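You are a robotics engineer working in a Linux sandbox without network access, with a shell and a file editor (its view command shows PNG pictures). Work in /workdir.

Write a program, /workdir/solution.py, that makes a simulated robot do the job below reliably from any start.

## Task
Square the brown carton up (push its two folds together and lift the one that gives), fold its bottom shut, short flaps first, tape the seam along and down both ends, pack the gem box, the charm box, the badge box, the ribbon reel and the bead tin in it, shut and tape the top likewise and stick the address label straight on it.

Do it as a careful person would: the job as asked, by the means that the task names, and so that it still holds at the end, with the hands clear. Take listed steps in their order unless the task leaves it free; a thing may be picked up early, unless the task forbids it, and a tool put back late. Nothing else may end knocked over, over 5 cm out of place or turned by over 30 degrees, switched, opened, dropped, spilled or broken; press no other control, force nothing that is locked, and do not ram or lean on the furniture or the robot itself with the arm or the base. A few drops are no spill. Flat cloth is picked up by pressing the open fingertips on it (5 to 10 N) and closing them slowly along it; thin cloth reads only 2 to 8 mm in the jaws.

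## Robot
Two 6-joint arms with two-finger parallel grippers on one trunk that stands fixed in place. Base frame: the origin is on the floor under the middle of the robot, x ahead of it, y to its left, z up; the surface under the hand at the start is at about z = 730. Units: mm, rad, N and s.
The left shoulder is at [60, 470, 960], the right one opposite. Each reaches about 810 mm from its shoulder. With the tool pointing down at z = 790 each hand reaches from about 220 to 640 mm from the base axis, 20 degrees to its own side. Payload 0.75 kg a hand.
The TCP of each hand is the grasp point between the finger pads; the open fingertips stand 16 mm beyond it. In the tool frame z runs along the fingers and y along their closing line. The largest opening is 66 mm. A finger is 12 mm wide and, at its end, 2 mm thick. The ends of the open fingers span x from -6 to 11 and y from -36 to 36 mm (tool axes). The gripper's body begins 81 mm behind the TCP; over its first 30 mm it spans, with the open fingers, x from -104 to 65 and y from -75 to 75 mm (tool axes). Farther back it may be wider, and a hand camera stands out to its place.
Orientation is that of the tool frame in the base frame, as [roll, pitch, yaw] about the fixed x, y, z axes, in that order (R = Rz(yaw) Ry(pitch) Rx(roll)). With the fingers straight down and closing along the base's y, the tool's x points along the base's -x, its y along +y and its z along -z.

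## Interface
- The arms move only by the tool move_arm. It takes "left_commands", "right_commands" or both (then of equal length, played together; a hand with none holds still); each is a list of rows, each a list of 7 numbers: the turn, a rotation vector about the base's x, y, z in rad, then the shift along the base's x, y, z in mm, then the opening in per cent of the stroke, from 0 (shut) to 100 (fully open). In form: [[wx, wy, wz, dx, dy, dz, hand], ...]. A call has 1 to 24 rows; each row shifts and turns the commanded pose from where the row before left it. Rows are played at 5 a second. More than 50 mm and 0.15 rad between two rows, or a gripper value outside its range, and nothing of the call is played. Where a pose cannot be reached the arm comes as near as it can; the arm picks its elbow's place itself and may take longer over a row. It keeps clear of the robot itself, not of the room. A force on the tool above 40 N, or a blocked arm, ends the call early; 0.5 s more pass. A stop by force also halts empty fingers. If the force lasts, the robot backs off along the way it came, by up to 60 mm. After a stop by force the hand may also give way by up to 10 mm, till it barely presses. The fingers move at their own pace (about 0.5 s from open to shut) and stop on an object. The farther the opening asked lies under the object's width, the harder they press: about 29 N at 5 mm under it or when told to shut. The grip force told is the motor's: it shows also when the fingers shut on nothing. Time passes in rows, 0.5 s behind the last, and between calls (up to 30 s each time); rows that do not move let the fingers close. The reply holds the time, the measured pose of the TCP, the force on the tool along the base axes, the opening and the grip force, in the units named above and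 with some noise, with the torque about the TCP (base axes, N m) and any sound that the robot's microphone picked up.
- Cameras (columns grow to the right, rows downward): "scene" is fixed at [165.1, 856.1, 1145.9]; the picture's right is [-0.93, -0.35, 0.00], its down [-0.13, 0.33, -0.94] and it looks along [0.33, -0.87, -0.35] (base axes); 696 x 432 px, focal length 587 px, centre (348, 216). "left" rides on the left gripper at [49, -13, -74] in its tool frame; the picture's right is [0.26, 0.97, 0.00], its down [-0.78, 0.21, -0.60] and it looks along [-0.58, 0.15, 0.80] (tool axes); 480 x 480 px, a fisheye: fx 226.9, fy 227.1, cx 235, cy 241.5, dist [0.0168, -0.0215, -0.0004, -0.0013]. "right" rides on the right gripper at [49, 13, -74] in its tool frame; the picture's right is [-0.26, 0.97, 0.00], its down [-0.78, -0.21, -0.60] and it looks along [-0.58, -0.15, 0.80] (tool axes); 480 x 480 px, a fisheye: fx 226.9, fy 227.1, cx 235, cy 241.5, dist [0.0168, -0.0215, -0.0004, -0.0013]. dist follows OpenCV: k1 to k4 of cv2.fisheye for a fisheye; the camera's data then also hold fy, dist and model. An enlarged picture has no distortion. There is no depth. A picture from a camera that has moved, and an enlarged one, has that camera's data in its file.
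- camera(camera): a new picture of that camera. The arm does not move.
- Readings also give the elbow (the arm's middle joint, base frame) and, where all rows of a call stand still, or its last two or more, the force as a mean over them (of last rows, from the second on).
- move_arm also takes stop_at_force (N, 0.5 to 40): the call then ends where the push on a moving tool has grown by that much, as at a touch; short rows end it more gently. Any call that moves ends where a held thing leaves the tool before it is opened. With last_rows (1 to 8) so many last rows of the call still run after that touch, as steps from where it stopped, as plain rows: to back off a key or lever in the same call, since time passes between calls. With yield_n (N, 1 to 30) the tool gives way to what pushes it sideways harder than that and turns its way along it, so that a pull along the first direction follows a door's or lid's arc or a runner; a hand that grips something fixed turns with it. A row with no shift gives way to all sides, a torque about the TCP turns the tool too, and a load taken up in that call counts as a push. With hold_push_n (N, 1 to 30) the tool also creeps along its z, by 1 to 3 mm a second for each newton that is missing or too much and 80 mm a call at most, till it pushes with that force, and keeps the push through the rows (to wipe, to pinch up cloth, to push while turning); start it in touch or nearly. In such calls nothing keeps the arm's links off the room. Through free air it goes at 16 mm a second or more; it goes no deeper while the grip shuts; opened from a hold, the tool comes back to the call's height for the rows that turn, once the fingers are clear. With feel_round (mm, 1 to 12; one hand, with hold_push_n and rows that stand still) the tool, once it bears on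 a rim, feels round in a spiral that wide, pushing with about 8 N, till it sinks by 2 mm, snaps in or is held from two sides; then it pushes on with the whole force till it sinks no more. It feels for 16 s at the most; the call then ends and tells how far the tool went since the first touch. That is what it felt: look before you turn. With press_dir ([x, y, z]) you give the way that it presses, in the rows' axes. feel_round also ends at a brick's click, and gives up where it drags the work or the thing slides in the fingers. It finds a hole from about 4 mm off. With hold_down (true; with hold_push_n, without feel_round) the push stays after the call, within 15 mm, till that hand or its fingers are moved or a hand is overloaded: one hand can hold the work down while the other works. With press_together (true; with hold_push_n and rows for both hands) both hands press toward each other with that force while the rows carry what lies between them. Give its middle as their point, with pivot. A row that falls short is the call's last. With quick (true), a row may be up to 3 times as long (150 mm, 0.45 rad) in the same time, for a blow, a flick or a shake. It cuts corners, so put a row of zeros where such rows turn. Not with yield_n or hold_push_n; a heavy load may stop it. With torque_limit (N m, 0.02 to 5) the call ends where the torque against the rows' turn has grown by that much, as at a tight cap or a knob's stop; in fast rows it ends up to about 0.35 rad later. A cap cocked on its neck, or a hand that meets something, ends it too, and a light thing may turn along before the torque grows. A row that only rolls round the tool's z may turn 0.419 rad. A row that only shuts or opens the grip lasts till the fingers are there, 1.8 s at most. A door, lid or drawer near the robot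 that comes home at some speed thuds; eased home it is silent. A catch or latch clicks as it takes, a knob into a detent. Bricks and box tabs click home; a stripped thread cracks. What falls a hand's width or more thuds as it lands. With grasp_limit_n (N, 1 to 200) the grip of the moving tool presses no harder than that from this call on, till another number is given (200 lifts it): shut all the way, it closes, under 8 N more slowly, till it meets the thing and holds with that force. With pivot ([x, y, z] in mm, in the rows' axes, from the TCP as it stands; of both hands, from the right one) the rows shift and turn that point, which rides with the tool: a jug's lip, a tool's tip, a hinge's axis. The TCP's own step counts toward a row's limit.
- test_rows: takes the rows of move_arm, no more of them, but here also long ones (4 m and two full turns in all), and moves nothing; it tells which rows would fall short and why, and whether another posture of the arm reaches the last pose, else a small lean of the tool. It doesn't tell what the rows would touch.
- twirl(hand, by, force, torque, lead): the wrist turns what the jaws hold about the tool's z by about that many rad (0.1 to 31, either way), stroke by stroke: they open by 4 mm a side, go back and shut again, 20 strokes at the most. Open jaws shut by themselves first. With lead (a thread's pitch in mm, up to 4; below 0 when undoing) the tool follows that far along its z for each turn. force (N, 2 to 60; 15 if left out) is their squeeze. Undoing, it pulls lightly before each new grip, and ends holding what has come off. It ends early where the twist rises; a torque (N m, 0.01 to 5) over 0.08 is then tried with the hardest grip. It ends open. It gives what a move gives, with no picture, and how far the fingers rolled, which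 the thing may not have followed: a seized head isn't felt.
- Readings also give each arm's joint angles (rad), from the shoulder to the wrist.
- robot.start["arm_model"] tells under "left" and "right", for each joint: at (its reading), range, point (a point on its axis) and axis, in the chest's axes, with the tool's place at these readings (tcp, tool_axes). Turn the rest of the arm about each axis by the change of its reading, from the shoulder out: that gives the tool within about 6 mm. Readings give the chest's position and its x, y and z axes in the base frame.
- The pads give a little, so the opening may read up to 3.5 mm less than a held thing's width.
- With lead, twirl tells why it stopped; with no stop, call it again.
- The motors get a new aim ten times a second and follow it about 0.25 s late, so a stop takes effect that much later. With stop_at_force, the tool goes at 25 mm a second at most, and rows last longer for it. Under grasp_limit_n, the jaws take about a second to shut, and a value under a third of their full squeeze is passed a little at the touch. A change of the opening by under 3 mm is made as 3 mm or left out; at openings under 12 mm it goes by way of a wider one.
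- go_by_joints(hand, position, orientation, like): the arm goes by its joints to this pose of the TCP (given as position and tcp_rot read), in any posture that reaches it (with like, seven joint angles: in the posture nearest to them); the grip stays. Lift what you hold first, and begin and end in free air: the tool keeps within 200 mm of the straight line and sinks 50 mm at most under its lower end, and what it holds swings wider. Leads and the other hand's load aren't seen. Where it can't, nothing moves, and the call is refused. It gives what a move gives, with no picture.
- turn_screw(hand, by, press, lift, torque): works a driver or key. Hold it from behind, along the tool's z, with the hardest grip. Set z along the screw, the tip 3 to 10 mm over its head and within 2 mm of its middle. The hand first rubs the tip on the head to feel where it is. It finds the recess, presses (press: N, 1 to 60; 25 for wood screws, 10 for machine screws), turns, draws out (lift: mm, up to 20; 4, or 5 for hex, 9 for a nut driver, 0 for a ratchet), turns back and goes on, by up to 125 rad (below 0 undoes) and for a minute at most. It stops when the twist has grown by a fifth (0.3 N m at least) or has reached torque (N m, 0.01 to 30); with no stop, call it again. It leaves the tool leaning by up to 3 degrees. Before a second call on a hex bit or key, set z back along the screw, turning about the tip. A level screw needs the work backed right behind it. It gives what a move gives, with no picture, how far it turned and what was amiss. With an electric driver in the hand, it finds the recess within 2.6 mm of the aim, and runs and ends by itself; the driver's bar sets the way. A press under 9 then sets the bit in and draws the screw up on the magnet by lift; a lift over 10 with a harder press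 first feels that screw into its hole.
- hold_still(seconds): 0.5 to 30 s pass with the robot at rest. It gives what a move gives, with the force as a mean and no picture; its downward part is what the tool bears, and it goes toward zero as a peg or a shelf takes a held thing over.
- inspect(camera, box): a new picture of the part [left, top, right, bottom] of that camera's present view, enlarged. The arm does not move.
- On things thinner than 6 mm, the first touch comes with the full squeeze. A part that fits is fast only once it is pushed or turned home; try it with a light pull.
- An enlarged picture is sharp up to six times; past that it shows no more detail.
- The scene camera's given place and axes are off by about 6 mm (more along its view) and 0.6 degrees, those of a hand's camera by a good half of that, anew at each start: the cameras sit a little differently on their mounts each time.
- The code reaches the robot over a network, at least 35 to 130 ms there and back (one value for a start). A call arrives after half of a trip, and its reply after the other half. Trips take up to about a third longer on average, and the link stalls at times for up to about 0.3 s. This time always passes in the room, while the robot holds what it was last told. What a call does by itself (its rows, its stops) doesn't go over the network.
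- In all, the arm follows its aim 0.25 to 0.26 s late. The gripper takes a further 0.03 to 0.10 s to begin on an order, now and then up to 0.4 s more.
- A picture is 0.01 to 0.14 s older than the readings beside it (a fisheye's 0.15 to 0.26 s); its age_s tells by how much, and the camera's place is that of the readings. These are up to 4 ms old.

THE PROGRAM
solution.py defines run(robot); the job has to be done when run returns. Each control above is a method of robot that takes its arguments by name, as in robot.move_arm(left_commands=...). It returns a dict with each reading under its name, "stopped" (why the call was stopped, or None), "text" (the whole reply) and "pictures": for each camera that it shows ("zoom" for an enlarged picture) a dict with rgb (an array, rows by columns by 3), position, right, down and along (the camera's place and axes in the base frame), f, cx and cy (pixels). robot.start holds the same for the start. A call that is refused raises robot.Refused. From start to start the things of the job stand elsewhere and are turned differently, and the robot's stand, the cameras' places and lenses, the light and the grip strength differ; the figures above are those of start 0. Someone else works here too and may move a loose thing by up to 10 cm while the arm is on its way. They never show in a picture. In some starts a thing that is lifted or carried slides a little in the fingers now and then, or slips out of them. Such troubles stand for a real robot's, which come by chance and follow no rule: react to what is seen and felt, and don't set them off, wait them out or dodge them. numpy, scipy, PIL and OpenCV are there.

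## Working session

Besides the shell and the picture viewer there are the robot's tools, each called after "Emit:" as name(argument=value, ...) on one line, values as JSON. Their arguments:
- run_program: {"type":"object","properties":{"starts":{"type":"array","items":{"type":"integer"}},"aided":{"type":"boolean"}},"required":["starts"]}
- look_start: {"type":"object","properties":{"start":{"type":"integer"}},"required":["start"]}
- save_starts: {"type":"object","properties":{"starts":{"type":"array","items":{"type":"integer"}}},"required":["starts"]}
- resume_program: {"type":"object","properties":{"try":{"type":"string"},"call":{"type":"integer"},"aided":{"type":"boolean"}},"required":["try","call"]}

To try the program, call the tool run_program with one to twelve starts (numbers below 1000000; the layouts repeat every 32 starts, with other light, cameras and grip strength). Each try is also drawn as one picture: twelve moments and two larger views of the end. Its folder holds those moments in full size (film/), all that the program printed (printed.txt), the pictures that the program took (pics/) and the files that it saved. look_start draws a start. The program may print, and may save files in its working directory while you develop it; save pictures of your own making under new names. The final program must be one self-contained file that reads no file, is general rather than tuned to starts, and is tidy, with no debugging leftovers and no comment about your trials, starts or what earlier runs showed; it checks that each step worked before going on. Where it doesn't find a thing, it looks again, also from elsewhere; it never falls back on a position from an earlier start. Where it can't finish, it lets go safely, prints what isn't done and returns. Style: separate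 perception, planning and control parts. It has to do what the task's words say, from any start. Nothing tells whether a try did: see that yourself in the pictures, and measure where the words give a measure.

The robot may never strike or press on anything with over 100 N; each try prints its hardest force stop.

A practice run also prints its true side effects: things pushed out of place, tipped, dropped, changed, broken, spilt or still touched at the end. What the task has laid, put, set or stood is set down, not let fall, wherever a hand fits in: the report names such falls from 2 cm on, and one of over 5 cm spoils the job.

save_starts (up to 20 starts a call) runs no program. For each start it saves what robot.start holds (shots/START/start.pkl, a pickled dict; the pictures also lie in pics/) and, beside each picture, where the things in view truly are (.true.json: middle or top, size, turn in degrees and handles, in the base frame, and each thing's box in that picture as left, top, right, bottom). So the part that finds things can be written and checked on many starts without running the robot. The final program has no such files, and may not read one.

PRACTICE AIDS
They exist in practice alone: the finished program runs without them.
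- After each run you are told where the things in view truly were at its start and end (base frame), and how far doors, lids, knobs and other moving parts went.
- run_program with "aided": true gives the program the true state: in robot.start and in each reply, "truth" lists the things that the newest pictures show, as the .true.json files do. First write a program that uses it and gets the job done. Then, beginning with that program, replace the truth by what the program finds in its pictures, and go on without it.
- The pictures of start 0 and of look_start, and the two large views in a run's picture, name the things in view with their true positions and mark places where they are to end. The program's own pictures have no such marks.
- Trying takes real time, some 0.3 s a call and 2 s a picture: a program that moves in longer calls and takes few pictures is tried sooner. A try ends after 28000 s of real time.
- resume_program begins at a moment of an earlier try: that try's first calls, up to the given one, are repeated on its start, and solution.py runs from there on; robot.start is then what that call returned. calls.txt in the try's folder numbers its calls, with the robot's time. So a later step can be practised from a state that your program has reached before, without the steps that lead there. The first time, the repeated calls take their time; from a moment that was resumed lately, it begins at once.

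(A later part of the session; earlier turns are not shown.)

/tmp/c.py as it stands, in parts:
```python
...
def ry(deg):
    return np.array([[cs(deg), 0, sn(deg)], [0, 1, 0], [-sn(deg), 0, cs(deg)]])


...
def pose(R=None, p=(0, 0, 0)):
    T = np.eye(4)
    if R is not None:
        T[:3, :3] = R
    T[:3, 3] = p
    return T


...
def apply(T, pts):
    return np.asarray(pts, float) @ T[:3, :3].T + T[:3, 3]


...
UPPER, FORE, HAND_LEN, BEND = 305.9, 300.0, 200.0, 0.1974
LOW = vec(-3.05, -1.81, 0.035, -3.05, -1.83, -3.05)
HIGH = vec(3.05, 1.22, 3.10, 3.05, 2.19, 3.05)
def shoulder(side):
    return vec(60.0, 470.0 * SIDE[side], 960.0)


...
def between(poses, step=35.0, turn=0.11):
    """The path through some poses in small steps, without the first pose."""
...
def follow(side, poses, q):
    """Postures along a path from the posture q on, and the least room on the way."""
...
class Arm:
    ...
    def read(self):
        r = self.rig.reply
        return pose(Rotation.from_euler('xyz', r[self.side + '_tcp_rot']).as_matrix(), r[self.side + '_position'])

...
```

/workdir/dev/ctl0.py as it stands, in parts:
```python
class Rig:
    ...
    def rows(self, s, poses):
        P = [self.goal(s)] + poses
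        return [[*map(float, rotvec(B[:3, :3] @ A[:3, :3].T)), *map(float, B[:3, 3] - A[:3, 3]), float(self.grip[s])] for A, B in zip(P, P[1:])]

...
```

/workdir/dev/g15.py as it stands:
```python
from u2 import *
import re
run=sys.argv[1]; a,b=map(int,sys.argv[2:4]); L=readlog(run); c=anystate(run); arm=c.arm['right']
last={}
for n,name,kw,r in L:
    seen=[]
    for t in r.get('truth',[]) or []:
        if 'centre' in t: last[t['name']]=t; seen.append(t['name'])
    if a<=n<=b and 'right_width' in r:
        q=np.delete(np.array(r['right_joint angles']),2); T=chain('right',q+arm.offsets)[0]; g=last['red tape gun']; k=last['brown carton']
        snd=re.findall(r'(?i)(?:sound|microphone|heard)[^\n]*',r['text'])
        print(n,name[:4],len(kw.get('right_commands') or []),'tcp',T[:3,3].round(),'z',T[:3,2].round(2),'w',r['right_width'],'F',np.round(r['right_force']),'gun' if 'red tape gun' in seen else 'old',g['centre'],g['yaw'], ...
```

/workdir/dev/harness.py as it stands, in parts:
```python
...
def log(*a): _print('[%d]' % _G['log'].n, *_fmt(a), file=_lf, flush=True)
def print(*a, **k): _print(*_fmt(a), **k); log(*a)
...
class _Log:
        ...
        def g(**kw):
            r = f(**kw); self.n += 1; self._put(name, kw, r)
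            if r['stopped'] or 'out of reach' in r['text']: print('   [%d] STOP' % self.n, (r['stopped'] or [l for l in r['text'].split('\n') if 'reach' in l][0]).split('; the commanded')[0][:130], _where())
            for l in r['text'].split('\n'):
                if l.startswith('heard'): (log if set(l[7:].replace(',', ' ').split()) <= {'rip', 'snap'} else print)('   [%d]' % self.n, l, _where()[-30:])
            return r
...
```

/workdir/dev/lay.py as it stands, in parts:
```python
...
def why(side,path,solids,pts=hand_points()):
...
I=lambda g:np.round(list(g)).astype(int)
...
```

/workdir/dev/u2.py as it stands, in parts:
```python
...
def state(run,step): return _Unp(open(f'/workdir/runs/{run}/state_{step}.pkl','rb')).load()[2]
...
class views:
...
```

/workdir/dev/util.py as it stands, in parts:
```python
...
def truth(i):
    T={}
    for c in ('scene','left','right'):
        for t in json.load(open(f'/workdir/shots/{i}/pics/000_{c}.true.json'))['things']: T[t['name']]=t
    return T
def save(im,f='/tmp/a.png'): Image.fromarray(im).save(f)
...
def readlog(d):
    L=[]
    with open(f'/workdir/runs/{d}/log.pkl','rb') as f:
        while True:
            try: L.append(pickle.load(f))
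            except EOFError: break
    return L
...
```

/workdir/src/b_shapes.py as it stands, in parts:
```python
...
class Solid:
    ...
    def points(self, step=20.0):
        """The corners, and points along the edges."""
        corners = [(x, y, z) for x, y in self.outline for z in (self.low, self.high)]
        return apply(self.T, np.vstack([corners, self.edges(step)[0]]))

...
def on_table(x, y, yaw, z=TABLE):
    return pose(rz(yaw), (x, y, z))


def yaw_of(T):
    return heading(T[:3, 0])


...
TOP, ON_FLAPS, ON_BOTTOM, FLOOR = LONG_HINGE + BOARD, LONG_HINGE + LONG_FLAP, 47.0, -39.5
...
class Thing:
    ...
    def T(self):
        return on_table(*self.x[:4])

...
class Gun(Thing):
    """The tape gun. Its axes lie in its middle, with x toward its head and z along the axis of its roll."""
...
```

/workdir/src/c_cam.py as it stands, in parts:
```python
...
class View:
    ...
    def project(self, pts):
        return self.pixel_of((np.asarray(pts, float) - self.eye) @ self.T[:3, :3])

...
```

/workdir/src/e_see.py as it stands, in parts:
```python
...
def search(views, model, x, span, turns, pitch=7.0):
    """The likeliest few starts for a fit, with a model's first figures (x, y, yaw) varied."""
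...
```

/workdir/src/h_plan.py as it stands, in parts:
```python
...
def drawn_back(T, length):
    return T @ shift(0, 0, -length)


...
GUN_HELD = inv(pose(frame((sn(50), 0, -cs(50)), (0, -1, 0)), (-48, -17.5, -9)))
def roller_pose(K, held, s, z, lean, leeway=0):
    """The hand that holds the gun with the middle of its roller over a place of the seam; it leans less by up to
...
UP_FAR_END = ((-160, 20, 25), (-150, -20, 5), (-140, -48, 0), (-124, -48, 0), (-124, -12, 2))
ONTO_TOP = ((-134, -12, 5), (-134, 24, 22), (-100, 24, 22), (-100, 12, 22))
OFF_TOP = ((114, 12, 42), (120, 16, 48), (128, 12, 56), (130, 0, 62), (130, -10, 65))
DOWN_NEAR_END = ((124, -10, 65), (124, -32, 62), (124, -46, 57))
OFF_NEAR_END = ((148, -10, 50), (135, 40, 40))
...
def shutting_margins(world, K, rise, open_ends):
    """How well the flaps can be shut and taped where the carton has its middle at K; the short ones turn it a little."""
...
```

```bash
cd /workdir/runs; ls 099_start125 099_start125/film; cd ../dev; python3 g15.py 099_start125 255 272 | cut -c1-220; grep -n "label \[" ../runs/099_start125/printed.txt
```

```text
099_start125:
calls.txt
film
film.png
log.pkl
log.txt
pics
printed.txt
solution.py
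src.py
state_square.key
state_square.pkl
state_stand.key
state_stand.pkl
state_survey.key
state_survey.pkl

099_start125/film:
00_0s.png
01_40s.png
02_67s.png
03_106s.png
04_163s.png
05_204s.png
06_295s.png
07_365s.png
08_506s.png
09_718s.png
10_797s.png
11_905s.png
255 move 7 tcp [200.  63. 984.] z [ 0.88  0.18 -0.43] w 22.8 F [-8. 18. -6.] gun [236.0, 36.0, 968.0] -31.0 90 K [449.0, 9.0] 151.0 ['heard: rip']
256 move 7 tcp [186.  70. 997.] z [ 0.92  0.16 -0.35] w 22.8 F [ -4. -10.  -5.] gun [224.0, 43.0, 986.0] -31.0 90 K [449.0, 9.0] 151.0 ['heard: rip']
257 move 1 tcp [171.  78. 999.] z [ 0.92  0.18 -0.34] w 22.8 F [  1. -15.  -4.] gun [209.0, 52.0, 990.0] -29.0 89 K [449.0, 9.0] 151.0 []
258 move 14 tcp [ 217.   52. 1103.] z [ 0.74  0.29 -0.61] w 22.8 F [  0.   2. -10.] gun [248.0, 30.0, 1072.0] -29.0 89 K [449.0, 9.0] 151.0 []
259 move 0 tcp [ 217.   52. 1103.] z [ 0.74  0.29 -0.61] w 22.8 F [ 0.  4. -8.] gun [248.0, 30.0, 1073.0] -29.0 89 K [449.0, 9.0] 151.0 []
260 move 0 tcp [ 217.   52. 1105.] z [ 0.74  0.29 -0.61] w 22.8 F [-1. 10. -5.] gun [248.0, 30.0, 1075.0] -29.0 89 K [449.0, 10.0] 151.0 []
261 move 0 tcp [ 217.   51. 1106.] z [ 0.74  0.29 -0.61] w 22.8 F [-0.  9. -5.] gun [249.0, 30.0, 1075.0] -29.0 90 K [449.0, 10.0] 151.0 []
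262 move 19 tcp [ 406. -288.  868.] z [ 0.64  0.   -0.77] w 21.6 F [-6. -4.  0.] gun [454.0, -266.0, 860.0] -1.0 14 K [449.0, 10.0] 151.0 ['heard: snap']
263 move 8 tcp [ 409. -288.  813.] z [ 0.64  0.01 -0.77] w 0.0 F [-2. -1. -2.] gun [446.0, -317.0, 759.0] 20.0 0 K [449.0, 10.0] 151.0 []
264 move 1 tcp [ 414. -287.  819.] z [ 0.66  0.   -0.75] w 0.0 F [ 0. -0. -5.] gun [446.0, -317.0, 759.0] 20.0 0 K [449.0, 10.0] 151.0 []
265 move 0 tcp [ 414. -286.  819.] z [ 0.66  0.01 -0.75] w 0.0 F [ 2.  2. -3.] gun [446.0, -317.0, 759.0] 20.0 0 K [449.0, 10.0] 151.0 []
266 move 3 tcp [ 414. -286.  820.] z [ 0.66  0.01 -0.75] w 14.9 F [ 1.  2. -3.] gun [446.0, -317.0, 759.0] 20.0 0 K [449.0, 10.0] 151.0 []
267 move 7 tcp [ 386. -286.  923.] z [ 0.66  0.02 -0.75] w 14.9 F [ 0. -1. -7.] gun [446.0, -317.0, 759.0] 20.0 0 K [449.0, 10.0] 151.0 []
268 go_b 0 tcp [ 384. -285.  919.] z [ 0.65  0.02 -0.76] w 14.9 F [-1.  1.  2.] gun [446.0, -317.0, 759.0] 20.0 0 K [449.0, 10.0] 151.0 []
269 move 10 tcp [ 460. -509. 1190.] z [ 0.9 -0.3 -0.3] w 14.9 F [ 0.  2. -4.] old [446.0, -317.0, 759.0] 20.0 0 K [449.0, 10.0] 151.0 []
270 go_b 0 tcp [ 460. -510. 1190.] z [ 0.9 -0.3 -0.3] w 14.9 F [ 0.  3. -4.] old [446.0, -317.0, 759.0] 20.0 0 K [449.0, 10.0] 151.0 []
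271 move 0 tcp [ 460. -510. 1192.] z [ 0.9 -0.3 -0.3] w 14.9 F [ 2. -0. -2.] old [446.0, -317.0, 759.0] 20.0 0 K [449.0, 10.0] 151.0 []
272 go_b 0 tcp [ 460. -510. 1193.] z [ 0.91 -0.3  -0.3 ] w 14.9 F [ 2.  1. -1.] old [446.0, -317.0, 759.0] 20.0 0 K [449.0, 10.0] 151.0 []
2:   table 730.3 E 245 gun [ 450.6 -285.6] label [ 397.7 -440.9    1.1] shares [ 9.3  9.5  8.4  9.6 10.   8.5 10.   9.4]
```

```bash
cd /workdir/dev; cat u2.py | head -70; cat lay.py | head -50; grep -n "def follow" -A22 ../src/a_kin.py; grep -n "def best_posture" -A16 ../src/a_kin.py;  grep -n "def room" -A10 ../src/a_kin.py; sed -n 120,181p ../src/b_shapes.py
```

```text
import time,json,glob,pickle,os,sys
for _f in sorted(glob.glob('/workdir/src/[a-y]_*.py')): exec(compile(open(_f).read(),_f,'exec'))
exec('\n'.join(open('/workdir/dev/util.py').read().split('\n')[2:]).replace('def ortho','def ortho0').replace('def grid','def tile'))
np.set_printoptions(precision=2,suppress=True,linewidth=200)
def loadviews(run,name='survey'):
    ds,extra=pickle.load(open(f'/workdir/runs/{run}/{name}.pkl','rb')); out=[]
    for d in ds:
        v=View.__new__(View); v.__dict__.update(d); v.tints={}; out.append(v)
    return out,extra
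def calibrated(run):
    f=f'/tmp/cal2_{run}.pkl'; V,T=loadviews(run)
    if not os.path.exists(f): pickle.dump(calibrate(V),open(f,'wb'))
    c,marks,n=pickle.load(open(f,'rb')); T['marks']=marks
    for v in V: v.on_tool=c[v.side][1]; v.tool=chain(v.side,v.q+c[v.side][0])[0]; v.T=v.tool@v.on_tool
    for s in SIDE:
        W=[v for v in V if v.side==s]; w=table_white(W)
        for v in W: v.white=w
    return V,T,c
def overlay(v,parts,crop=None,s=3,step=4,base=None):
    im=cv2.resize(v.rgb if base is None else np.dstack([(np.clip(v.tint(base),0,1)*255).astype(np.uint8)]*3),None,fx=s,fy=s,interpolation=cv2.INTER_CUBIC); A=[]
    for col,so in parts.items():
        k,own,n=outline(v,so,step)
        if not len(k): continue
        px=(v.project(placed(so,k,own))+0.5)*s-0.5; A.append(px)
        for p in px: cv2.circle(im,tuple(np.round(p).astype(int).tolist()),1,(0,255,0),-1)
    if crop and A:
        A=np.vstack(A); c=((A.min(0)+A.max(0))/2).astype(int); c=np.clip(c,crop//2,480*s-crop//2); im=im[c[1]-crop//2:c[1]+crop//2,c[0]-crop//2:c[0]+crop//2]
    return im
class _Unp(pickle.Unpickler):
    def persistent_load(self,n): return None if n=='log' else globals()[n]
    def find_class(self,m,n): return globals()[n] if n in globals() and not m.startswith(('numpy','scipy','builtins')) else super().find_class(m,n)
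def state(run,step): return _Unp(open(f'/workdir/runs/{run}/state_{step}.pkl','rb')).load()[2]
def anystate(run):
    f=sorted(glob.glob(f'/workdir/runs/{run}/state_*.pkl')) or sorted(glob.glob('/workdir/runs/*_%s/state_*.pkl'%run.split('_')[1]))[-1:]
    return _Unp(open(f[0],'rb')).load()[2]
class views:
    def __init__(self,run):
        self.c=anystate(run); self.f=picfiles(run); self.L={}; last={}
        for n,name,kw,r in readlog(run):
            last={**last,**r}
            if name=='camera' and kw['camera'] in SIDE and n in self.f: self.L[n]=(kw,last)
    def __iter__(self): return iter(self.L)
    def __getitem__(self,n):
        kw,r=self.L[n]; side=kw['camera']; self.c.reply=r; arm=self.c.arm[side]; p=dict(r['pictures'][side]); p['rgb']=np.array(Image.open(self.f[n]).convert('RGB'))
        v=View(p); v.side,v.q,v.opening=side,arm.q,arm.width; arm.place(v); v.screens=[self.c.world.aisle]+hand_solids(self.c.arm[other(side)].at); v.truth={t['name']:t for t in r.get('truth',[])}; return v
exec(open('/workdir/dev/u2.py').read())
KNOWN=json.load(open('/workdir/dev/known.json')) if os.path.exists('/workdir/dev/known.json') else {}
def layout(i):
    T=truth(i); T.update(KNOWN.get(str(i),{})); w=World(); w.table=730.0
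    if 'brown carton' not in T or 'address label' not in T or any(t.name not in T for t in w.items): return None
    c=T['brown carton']; l=T['address label']
    if 'red tape gun' in T: g=T['red tape gun']['centre']
    else: g=(min((449,499,549),key=lambda x:abs(x-39-c['centre'][0]-25)),min(range(-381,-180,50),key=lambda y:abs(y+361-(0.7*c['centre'][1]+0.3*(l['centre'][1]+520)))))
    w.edge=g[0]-201; w.gun.x=vec(*g[:2],2,730)
    w.board=block((-3,300),(g[1]+45,g[1]+525),(-50,400),pose(ry(30),(w.edge+390,0,730)))
    w.carton.x=vec(*c['centre'][:2],c['yaw']+90,730,2,0,0,0,0,0)
    w.label.x=vec(*l['centre'][:2],l['yaw']+90,730)
    for t in w.items: t.x=vec(*T[t.name]['centre'][:2],T[t.name]['yaw'],730)
    return w
def why(side,path,solids,pts=hand_points()):
    q,l=best_posture(side,path)
    if q is None: print('  unreachable start'); return
    out=[]
    for k,T in enumerate(path):
        if k:
            qs,_=follow(side,between(path[k-1:k+1],60,0.2),q)
            if qs is None: out.append('X'); break
            q=qs[-1]
        r={'lo%d'%(q-LOW).argmin():(q-LOW).min(),'hi%d'%(HIGH-q).argmin():(HIGH-q).min(),'reach':(604-(UPPER+FORE)*math.cos((q[2]-BEND)/2))/150,'sing':abs(q[4])-0.1}
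        r={a:150*b for a,b in r.items()}
        for i,s in enumerate(solids): r['s%d'%i]=s.distance(apply(T,pts)).min()
        a=min(r,key=r.get); out.append('%s=%.0f'%(a,r[a]))
    print('  ',side,'%.0f'%(150*l),' '.join(out))
I=lambda g:np.round(list(g)).astype(int)
np.set_printoptions(legacy="1.25",precision=0)
183:def follow(side, poses, q):
184-    """Postures along a path from the posture q on, and the least room on the way."""
185-    out, least = [], room(q)
186-    for T in poses:
187-        nxt = joints_for(side, T, q)
188-        if nxt is None:
189-            return None, -9.0
190-        least = min(least, room(nxt), 1.0 - np.abs(nxt - q).max())
191-        q = nxt
192-        out.append(q)
193-    return out, least
194-
195-
196-def best_posture(side, poses, near=None):
197-    """The posture to begin a path in, and the least room on the way."""
198-    way = between(poses, 60.0, 0.2)
199-    found = [(follow(side, way, q)[1], q) for q in postures(side, poses[0])]
200-    if not found:
201-        return None, -9.0
202-    away = (lambda q: 0.0) if near is None else (lambda q: 0.01 * np.abs(q - near).sum())
203-    least, q = max(found, key=lambda f: min(f[0], 0.2) - away(f[1]))
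204-    return q, least
196:def best_posture(side, poses, near=None):
197-    """The posture to begin a path in, and the least room on the way."""
198-    way = between(poses, 60.0, 0.2)
199-    found = [(follow(side, way, q)[1], q) for q in postures(side, poses[0])]
200-    if not found:
201-        return None, -9.0
202-    away = (lambda q: 0.0) if near is None else (lambda q: 0.01 * np.abs(q - near).sum())
203-    least, q = max(found, key=lambda f: min(f[0], 0.2) - away(f[1]))
204-    return q, least
177:def room(q):
178-    """How far in rad a posture is from the joints' ends and a straight wrist; 150 mm of spare reach count as a rad."""
179-    spare = 604 - (UPPER + FORE) * math.cos((q[2] - BEND) / 2)
180-    return min((q - LOW).min(), (HIGH - q).min(), spare / 150, abs(q[4]) - 0.1)
181-
182-
183-def follow(side, poses, q):
184-    """Postures along a path from the posture q on, and the least room on the way."""
185-    out, least = [], room(q)
186-    for T in poses:
187-        nxt = joints_for(side, T, q)
    """Something that is known by its outline. Its first four figures x are its place, its yaw and the table's height;
    `parts` gives its solids by colour for any such figures. `doubts` are other figures that it may have by now."""
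    x, doubts, sure, in_hand, hint = None, (), False, False, (450, 0)
    turns = np.arange(-45, 46, 7.5)
    hub, size, span, play = vec(0, 0, 0), 100, 40, 2
    shares = 0.45, 0.45  # how much of its outline must show where it is sought, and where it is only checked

    @property
    def T(self):
        return on_table(*self.x[:4])

    @property
    def centre(self):
        return self.centre_at(self.x)

    def centre_at(self, x):
        """The middle of its colour."""
        return apply(on_table(*x[:4]), self.hub)

    def variants(self):
        return [np.zeros(4) if self.x is None else self.x, *self.doubts]

    def spread(self, x):
        """How far each figure may be off."""
        return (10, 10, 10, 3)

    def put(self, T):
        self.x = np.r_[T[:2, 3], yaw_of(T), T[2, 3], self.x[4:]]

    def expect(self, x, *doubts):
        """Take it to have new figures, unless the next look shows the old ones or some others."""
        self.x, self.doubts, self.sure = x, [self.x, *doubts], False


class Item(Thing):
    """A thing to pack: a box (x along its length) or a drum with a coloured disc on top."""
    shares, play, taken = (0.55, 0.55), 4, False

    def __init__(self, name, colour, width, height, length=None, disc=None):
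        self.name, self.colour, self.width, self.height = name, colour, width, height
        self.length, self.disc = length or width, disc
        self.hub, self.size, self.span = vec(0, 0, height), width, 10 + self.length / 2
        self.turns = [0.0] if disc else np.arange(0, 180, 15.0)

    def body(self, T):
        if self.disc:
            return drum(self.width / 2, (0, self.height), T)
        return block((-self.length / 2, self.length / 2), (-self.width / 2, self.width / 2), (0, self.height), T)

    def parts_at(self, T):
        return {self.colour: [drum(self.disc, (self.height - 0.2, self.height), T) if self.disc else self.body(T)]}

    def parts(self, x):
        return self.parts_at(on_table(*x))

    def own_solids(self):
        return [self.body(np.eye(4))]

    def solids(self):
        return [self.body(self.T)]
```

```bash
cd /workdir/dev; cat > g20.py <<'EOF'
exec(open('lay.py').read())
run='099_start116'; c=state(run,'stand'); w=c.world; L=readlog(run); arm=c.arm['right']
r=[r for n,name,kw,r in L if n==267][0]; c.reply=r; q=arm.q+arm.offsets; print(np.degrees(q), LOW*57.3, HIGH*57.3)
K=on_table(453,-17,149,733+121)
for held in (GUN_HELD, pose(ry(-1.2))@GUN_HELD, pose(ry(1.2))@GUN_HELD):
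    print(apply(held,Gun.ROLLER)-apply(GUN_HELD,Gun.ROLLER))
    for lee in (12,20):
        P=[roller_pose(K,held,*p,lee) for p in UP_FAR_END+ONTO_TOP+OFF_TOP+DOWN_NEAR_END+OFF_NEAR_END]
        print([int(np.linalg.norm(drawn_back(T,HAND_LEN)[:3,3]-shoulder('right'))) for T in P]); why('right',P,[])
        qs,l=follow('right',between(P[:3],15,0.11),q); print(l, None if qs is None else np.degrees(qs[0]).round(), None if qs is None else np.degrees(qs[-1]).round())
print(w.label.x,w.gun.x,w.edge)
for K in (on_table(445,-15,148,854),on_table(435,-15,148,854),on_table(435,-30,148,854),on_table(435,-30,152,854),on_table(435,-15,144,854),on_table(445,-15,144,854),on_table(425,-30,148,854)): print(K[:2,3],yaw_of(K),I(shutting_margins(w,K,ON_FLAPS,False)))
EOF
python3 g20.py
```

```text
[ 41.  29.  51.  -8.  55. -25.] [-175. -104.    2. -175. -105. -175.] [175.  70. 178. 175. 125. 175.]
[0. 0. 0.]
[571, 630, 595, 588, 627, 625, 574, 567, 561, 567, 574, 580, 581, 581, 578, 571, 564, 579, 587]
   right -1350 reach=32 X
-9.0 None None
[571, 649, 595, 588, 645, 644, 574, 567, 561, 567, 574, 580, 581, 581, 578, 571, 564, 579, 587]
   right -1350 reach=32 X
-9.0 None None
[-3.  0.  3.]
[575, 633, 630, 592, 630, 629, 578, 571, 564, 571, 578, 584, 585, 585, 582, 575, 568, 583, 591]
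   right -1350 reach=29 X
-9.0 None None
[575, 653, 650, 592, 648, 647, 578, 571, 564, 571, 578, 584, 585, 585, 582, 575, 568, 583, 591]
   right -1350 reach=29 X
-9.0 None None
[ 3.  0. -3.]
[568, 595, 592, 585, 595, 592, 570, 563, 557, 563, 569, 575, 577, 577, 573, 567, 560, 575, 582]
   right 8 reach=36 reach=8 reach=12 reach=19 reach=8 reach=11 reach=33 reach=41 reach=47 reach=40 reach=34 reach=28 reach=27 reach=27 reach=30 reach=36 reach=44 reach=29 reach=21
0.05343224892624979 [ 39.  30.  49.  -2.  55. -28.] [ 28.  43.  36.  22.  66. -33.]
[568, 595, 592, 585, 595, 592, 570, 563, 557, 563, 569, 575, 577, 577, 573, 567, 560, 575, 582]
   right 8 reach=36 reach=8 reach=12 reach=19 reach=8 reach=11 reach=33 reach=41 reach=47 reach=40 reach=34 reach=28 reach=27 reach=27 reach=30 reach=36 reach=44 reach=29 reach=21
0.05343224892624979 [ 39.  30.  49.  -2.  55. -28.] [ 28.  43.  36.  22.  66. -33.]
[ 628. -336.  -25.  734.] [ 557. -178.    2.  734.] 349.0
[445. -15.] 148.0 [18 36 10 13 36 69 80 62 42]
[435. -15.] 148.0 [ 8 44 11  8 38 66 88 61 44]
[435. -30.] 148.0 [ 8 29 24 -5 42 64 79 62 42]
[435. -30.] 152.0 [ 8 33 15  2 53 69 90 48 42]
[435. -15.] 144.0 [    8    41 -1350     1    26    63    76    65    46]
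[445. -15.] 144.0 [   18    39 -1350     7    25    65    69    65    42]
[425. -30.] 148.0 [ -2  29  25 -10  43  62  87  56  43]
```

```bash
cd /workdir/dev; cat > g21.py <<'EOF'
from u2 import *
V=views('099_start116'); v=V[255]; g=V.c.world.gun; t=v.truth['red tape gun']; G=on_table(*t['centre'][:2],2,730)@Gun.MIDDLE
G=on_table(558,-178,2,734)@Gun.MIDDLE
ims=[]
for n in (255,259):
    v=V[n]; a,b=np.meshgrid(np.arange(-170,170,0.4),np.arange(80,-80,-0.4)); P=apply(G,np.stack([a,b,0*a+25],-1)); px=v.project(P).astype(np.float32)
    im=cv2.remap(v.rgb,px[...,0],px[...,1],cv2.INTER_CUBIC)
    for x in range(-150,160,50): cv2.line(im,(int((x+170)/0.4),0),(int((x+170)/0.4),12),(0,255,0)); cv2.putText(im,str(x),(int((x+170)/0.4),25),0,0.4,(0,255,0))
    cv2.circle(im,(int((141.5+170)/0.4),int((80+50.5)/0.4)),30,(0,255,0)); ims.append(im)
save(np.vstack(ims))
EOF
python3 g21.py
```

```text
Traceback (most recent call last):
  File "/workdir/dev/g21.py", line 2, in <module>
    V=views('099_start116'); v=V[255]; g=V.c.world.gun; t=v.truth['red tape gun']; G=on_table(*t['centre'][:2],2,730)@Gun.MIDDLE
                                                          ~~~~~~~^^^^^^^^^^^^^^^^
KeyError: 'red tape gun'
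```

View /tmp/a.png

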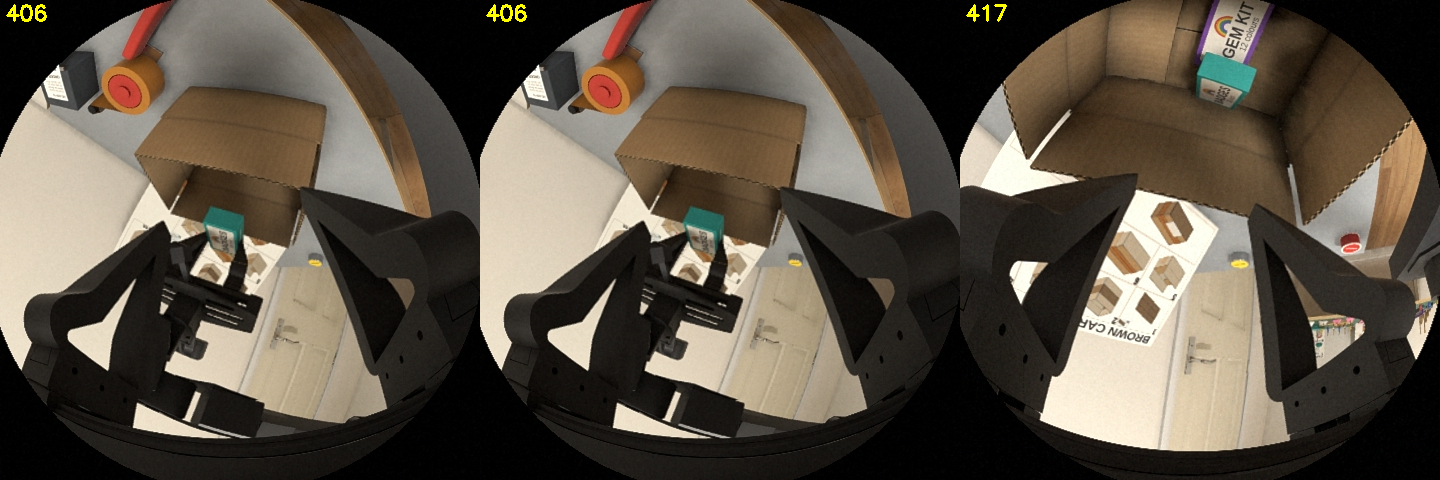

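```bash
cd /workdir/dev; sed -i "s/ t=v.truth\['red tape gun'\]; G=on_table(\*t\['centre'\]\[:2\],2,730)@Gun.MIDDLE//" g21.py; python3 g21.py
```

```text
(no output)
```

View /tmp/a.png

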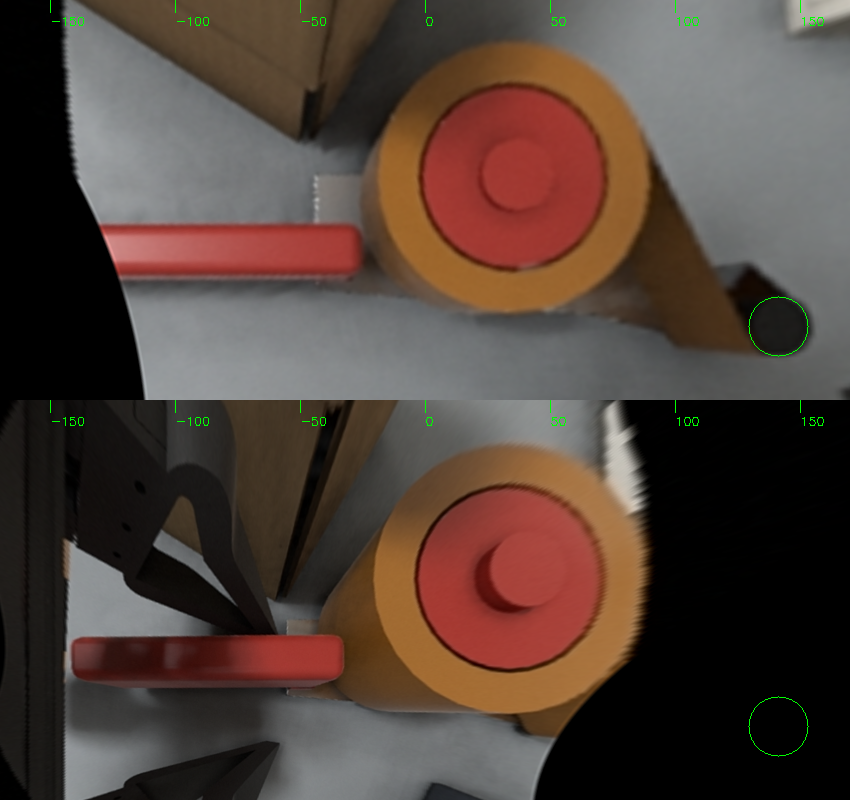

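```bash
cd /workdir/dev; cat > tp2.py <<'EOF'
import sys,re,glob,os,numpy as np
for d in sorted(glob.glob('/workdir/runs/09[4-9]_start*')+glob.glob('/workdir/runs/1[0-9][0-9]_start*')):
    if len(sys.argv)>1 and not any(a in d for a in sys.argv[1:]): continue
    if not os.path.exists(d+'/log.txt'): continue
    cur=None; rows=[]; phase='B'; K=None
    for l in open(d+'/log.txt'):
        if '== pack' in l: phase='T'
        m=re.search(r'\] carton \[(.*?)\] \S+ err \[(.*?)\] (\S+)',l)
        if m:
            x=np.array(m[1].split(),float); e=np.array(m[2].split(),float); K=(x[0]-e[0],x[1]-e[1],x[2]-float(m[3]),e,float(m[3]))
            if cur and cur['K1'] is None: cur['K1']=K
        m=re.search(r'   gun (\S+) \[(.*)\]',l)
        if m: cur=dict(ph=phase,off=[float(x) for x in m[2].split()],y=[],tape='',K0=K,K1=None); rows.append(cur)
        m=re.search(r'roll \((.*?)\) \[(.*)\]',l)
        if m and cur:
            p=[float(x) for x in m[1].split(',')]; g=[float(x) for x in m[2].split()]
            if p[1]==12 and p[0]<120 or p[0]==-124: cur['y'].append(g[1])
        m=re.search(r'   tape (.*)',l)
        if m and cur: cur['tape']=''.join('+' if (t=='+' or (t!='?' and float(t)>2.5)) else '?' if t=='?' else '.' for t in m[1].split())
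    for r in rows:
        if r['ph']=='T' or not r['K1']: continue
        a,b=r['K0'],r['K1']; h=np.radians(a[2]); dx,dy=b[0]-a[0],b[1]-a[1]
        print(d[14:].replace('_start',' ').ljust(8),'%4.0f'%(r['off'][0]),r['tape'].ljust(15),' '.join('%4.1f'%z for z in r['y']),'| K %d %d %d moved s %.0f lat %.0f yaw %.1f; yawerr %.1f'%(a[0],a[1],a[2],dx*np.cos(h)+dy*np.sin(h),-dx*np.sin(h)+dy*np.cos(h),(b[2]-a[2]+90)%180-90,a[4]))
EOF
python3 tp2.py 097 099
```

```text
097 103    -1 +++++++++++++++ -2.7 -1.9  4.6  6.7  5.3  5.4  6.4  6.0 | K 415 -82 145 moved s -3 lat 6 yaw 4.4; yawerr -1.7
097 112    10 +++++++++++++++ -4.4 -0.9  3.6  6.3  5.5  6.0  5.2  5.6 | K 430 -96 143 moved s -3 lat 2 yaw 2.2; yawerr -1.7
097 81     -1 +++++++++++++++ -2.0  1.4  5.5  7.4  5.6  5.1  5.4  4.6 | K 417 -80 143 moved s -3 lat 6 yaw 3.7; yawerr -0.7
097 82     -4 +++++++++++++++ -2.9 -0.9  4.8  6.4  6.6  5.7  5.4  3.7 | K 411 -69 150 moved s -3 lat 7 yaw 2.4; yawerr -0.6
097 83      2 +++++++++++++++ -3.6 -1.4  4.6  5.1  4.8  3.7  4.1  4.7 | K 372 -29 148 moved s -2 lat 7 yaw 2.9; yawerr -0.9
097 87      3 +++++++++++++++ -2.3  0.3  4.8  6.1  4.6  4.2  3.6  4.3 | K 416 -84 141 moved s -2 lat 7 yaw 2.1; yawerr 0.7
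097 88     14 ++++++.....++++ -6.0 -2.8  1.4  6.5  5.7  4.6  5.5  5.1 | K 377 -39 150 moved s -3 lat 13 yaw 3.8; yawerr -2.0
097 88     19 +++++++++++++++ -5.2 -2.9  2.6  5.7  5.0  4.6  4.6  5.5 | K 372 -54 154 moved s -3 lat 4 yaw 1.3; yawerr -1.3
097 89     -4 +++++++++++++++ -5.6 -4.3  3.6  4.5  3.4  3.1  3.3  3.1 | K 427 -81 144 moved s -1 lat 6 yaw 3.0; yawerr -1.4
097 91      4 +++++++++++++++ -6.4 -2.5  3.8  4.9  4.2  4.4  3.9  4.7 | K 412 -84 142 moved s -3 lat 8 yaw 2.9; yawerr -0.8
097 93     13 +++++++++++..++ -2.5  0.5  5.6  8.9  7.7  8.9  7.3  7.2 | K 398 -61 143 moved s -4 lat 4 yaw 1.5; yawerr -1.2
097 93     19 +++++++++++++++ -3.2 -1.6  1.9  4.7  2.3  2.9  2.6  2.0 | K 401 -67 144 moved s 1 lat -2 yaw 1.2; yawerr -0.9
097 94      1 +++++++++++++++ -5.0 -2.9  6.2  8.2  7.6  7.1  7.5  6.6 | K 412 -68 149 moved s -3 lat 2 yaw 0.3; yawerr -1.2
099 100     2 +++++++++++++++ -5.0 -1.7  4.0  5.9  6.3  6.2  5.7  4.2 | K 361 -30 153 moved s 3 lat -4 yaw -0.4; yawerr -1.3
099 101    -1 +++++++++++++++ -4.8 -1.3  6.5  8.3  7.2  6.3  7.4  8.0 | K 376 -57 149 moved s 1 lat 4 yaw 3.8; yawerr -2.8
099 104    -3 +++++++++++++++ -3.9 -0.3  6.8  8.2  6.5  5.6  4.4  5.5 | K 415 -85 143 moved s -0 lat 0 yaw 0.8; yawerr -0.9
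099 106    -4 +++++++++++++++ -4.4 -2.4  5.7  8.3  5.0  5.4  6.0  6.2 | K 348 -25 149 moved s 0 lat -0 yaw 0.5; yawerr -0.6
099 116    -1                  | K 445 -21 149 moved s 2 lat -2 yaw 0.1; yawerr -0.2
099 116    17 +++++++.....+++ -4.5 -3.2  1.3  3.8  2.8  2.1  2.7  2.6 | K 449 -20 149 moved s -2 lat 11 yaw 2.5; yawerr -0.5
099 116    12 ++++++++...++++ -6.3 -5.4  0.1  2.2  2.9  1.5  2.2  2.6 | K 441 -33 148 moved s 2 lat 5 yaw 4.1; yawerr 0.1
099 116    20 ++++++++++.++++ -6.1 -5.0  0.5  3.5  3.7  2.8  2.5  1.7 | K 436 -39 153 moved s -0 lat 3 yaw 2.4; yawerr -1.1
099 117     5 +++++++++++++++ -3.5 -1.9  5.8  9.4  9.7  6.8  6.4  8.5 | K 371 -35 154 moved s 1 lat -1 yaw 0.0; yawerr -1.3
099 118    12 +++++++++++++++ -3.4 -0.8  1.2  5.6  5.6  4.6  3.5  4.8 | K 363 -42 151 moved s -0 lat 2 yaw 1.6; yawerr -0.6
099 122    18 +++++++++++++++ -1.2  2.0  5.7  7.8  6.1  6.0  5.4  4.5 | K 341 -16 152 moved s -0 lat 3 yaw 1.7; yawerr -2.8
099 124    -1 +++++++++++++++ -2.2 -1.6  5.7  6.5  4.9  4.8  4.0  4.3 | K 406 -69 148 moved s -1 lat 4 yaw 1.7; yawerr -0.3
099 125    -8                 -3.0 -1.9  4.8  7.5  9.0  6.9  6.5  5.5 | K 413 -61 152 moved s 1 lat -3 yaw -0.6; yawerr -1.1
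099 127    -7 +++++++++++++++ -1.9 -1.0  7.6 10.0  6.5  7.2  6.3  6.4 | K 367 -48 151 moved s -2 lat 8 yaw 4.0; yawerr -1.7
099 98     14 +++++++++++..++ -2.9 -0.6  5.8  6.6  6.8  4.8  4.4  5.2 | K 430 -84 145 moved s -3 lat 7 yaw 2.6; yawerr -0.2
099 98      4 +++++++++++..++ -5.4 -3.5  5.6  8.2  7.5  7.2  5.6  6.3 | K 430 -93 147 moved s -2 lat 9 yaw 3.4; yawerr -0.7
099 98     15 +++++++++++++++ -6.5 -4.3  2.6  4.9  5.1  4.8  4.4  4.6 | K 427 -103 150 moved s -1 lat 6 yaw 2.0; yawerr -0.6
```

```bash
cd /workdir/dev; cat > g22.py <<'EOF'
from u2 import *
import re
for d in sorted(glob.glob('/workdir/runs/09[79]_start*')):
    run=d[14:]; L={n:r for n,name,kw,r in readlog(run)}; out=[]
    for l in open(d+'/log.txt'):
        m=re.search(r'\[(\d+)\] gun width',l)
        if m: n=int(m[1])
        m=re.search(r'\[(\d+)\]    gun (\S+) \[(.*)\]',l)
        if m:
            f=[L[k]['right_finger_force'] for k in range(n,int(m[1])) if 'right_finger_force' in L[k]]
            out.append('%.1f/%.1f:%3.0f'%(f[0],f[-1],float(m[3].split()[0])))
    print(run,*out)
EOF
python3 g22.py
```

```text
097_start103 33.2/32.8: -1 32.5/33.2: -2
097_start112 32.7/32.8: 10 33.0/33.9: 16
097_start81 33.1/32.6: -1 33.1/33.0: -1
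097_start82 32.5/32.8: -4 32.8/33.0: -5
097_start83 31.1/31.5:  2 30.7/30.8: -4
097_start87 33.2/32.9:  3 32.7/32.9:  8
097_start88 33.2/32.9: 14 33.2/32.9: 19 33.0/32.9:  6 33.2/33.0: 14
097_start89 19.7/20.4: -4 20.0/20.3: -6
097_start91 32.7/33.6:  4 33.0/32.9: -6
097_start92
097_start93 32.5/33.0: 13 33.6/33.2: 19 32.6/32.6:  8
097_start94 33.0/33.2:  1 33.1/32.9: -3
099_start100 23.9/24.2:  2
099_start101 29.6/30.3: -1 30.0/30.5: -0
099_start104 21.5/21.6: -3 21.0/21.0:  5 20.5/21.0:  1
099_start106 21.1/20.9: -4
099_start116 33.3/32.9: -1 33.2/32.4: 17 32.8/32.9: 12 33.0/33.0: 20 33.1/33.4:  2 32.8/33.1:  2
099_start117 33.0/32.9:  5 32.8/33.1: 12
099_start118 29.8/29.9: 12 30.1/30.0: 13
099_start122 32.7/32.8: 18
099_start124 23.2/22.4: -1 23.5/22.5: -2
099_start125 32.5/32.7: -8
099_start127 23.4/22.9: -7 23.1/23.1: -2
099_start98 33.2/33.0: 14 33.6/33.6:  4 32.2/32.9: 15 32.8/32.8: 15
```

```bash
cd /workdir/dev; sed -n 1,60p ../src/b_shapes.py | grep -n "class Solid" -A14; cat > g23.py <<'EOF'
from u2 import *
for d in sorted(glob.glob('/workdir/runs/09[579]_start*')):
    run=d[14:]
    try: w=state(run,'survey').world
    except Exception as e: continue
    b=w.board; gy=min(range(-381,-180,50),key=lambda y:abs(y+3-w.gun.x[1])); E=min((248,298,348),key=lambda e:abs(e-w.edge))
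    P=b.points(); print(run,'foot %.0f'%(b.T[0,3]-E-390),'y %.0f %.0f'%(P[:,1].min()-gy-285,P[:,1].max()-gy-285), 'gun dy %.0f'%(w.gun.x[1]-gy))
EOF
python3 g23.py
```

```text
4:class Solid:
5-    """A convex prism: an outline in the x-y plane of the pose T, between two heights."""
6-
7-    def __init__(self, T, outline, low, high):
8-        self.T, self.outline, self.low, self.high = T, np.asarray(outline, float), low, high
9-
10-    def moved(self, T):
11-        return Solid(T @ self.T, self.outline, self.low, self.high)
12-
13-    def planes(self):
14-        side = np.roll(self.outline, -1, 0) - self.outline
15-        n = np.column_stack([side[:, 1], -side[:, 0], np.zeros(len(side))])
16-        n /= np.linalg.norm(n, axis=1, keepdims=True)
17-        return np.vstack([n, UP, -UP]), np.r_[(n[:, :2] * self.outline).sum(1), self.high, -self.low]
18-
095_start64 foot -54 y -154 313 gun dy 3
095_start65 foot -6 y -209 253 gun dy -3
095_start67 foot -24 y -164 301 gun dy 1
095_start70 foot -9 y -209 257 gun dy 2
095_start71 foot -9 y -217 239 gun dy 1
095_start73 foot -52 y -149 320 gun dy -2
095_start75 foot 6 y -215 257 gun dy 3
095_start76 foot -4 y -272 198 gun dy -3
095_start77 foot -24 y -202 263 gun dy -4
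095_start78 foot -5 y -204 255 gun dy 4
095_start79 foot -0 y -217 256 gun dy -0
095_start80 foot -24 y -160 298 gun dy -0
097_start103 foot -8 y -215 241 gun dy 2
097_start112 foot -25 y -160 299 gun dy 0
097_start81 foot -56 y -207 269 gun dy 0
097_start82 foot -23 y -194 270 gun dy 2
097_start83 foot -10 y -216 250 gun dy -2
097_start87 foot -27 y -115 352 gun dy 4
097_start88 foot -70 y -174 290 gun dy -1
097_start89 foot -10 y -271 203 gun dy -4
097_start91 foot -9 y -178 282 gun dy 1
097_start92 foot -14 y -190 287 gun dy 4
097_start93 foot -55 y -104 338 gun dy -4
097_start94 foot -16 y -195 284 gun dy -1
099_start100 foot -21 y -189 274 gun dy 3
099_start101 foot -7 y -211 253 gun dy 4
099_start104 foot -0 y -220 247 gun dy 5
099_start106 foot 2 y -221 247 gun dy 2
099_start116 foot -7 y -183 253 gun dy 3
099_start117 foot 6 y -284 194 gun dy -1
099_start118 foot -7 y -249 221 gun dy 7
099_start122 foot -30 y -147 265 gun dy -1
099_start124 foot -17 y -185 279 gun dy 4
099_start125 foot -52 y -106 356 gun dy -5
099_start127 foot -8 y -217 254 gun dy 4
099_start98 foot -14 y -203 259 gun dy 0
```

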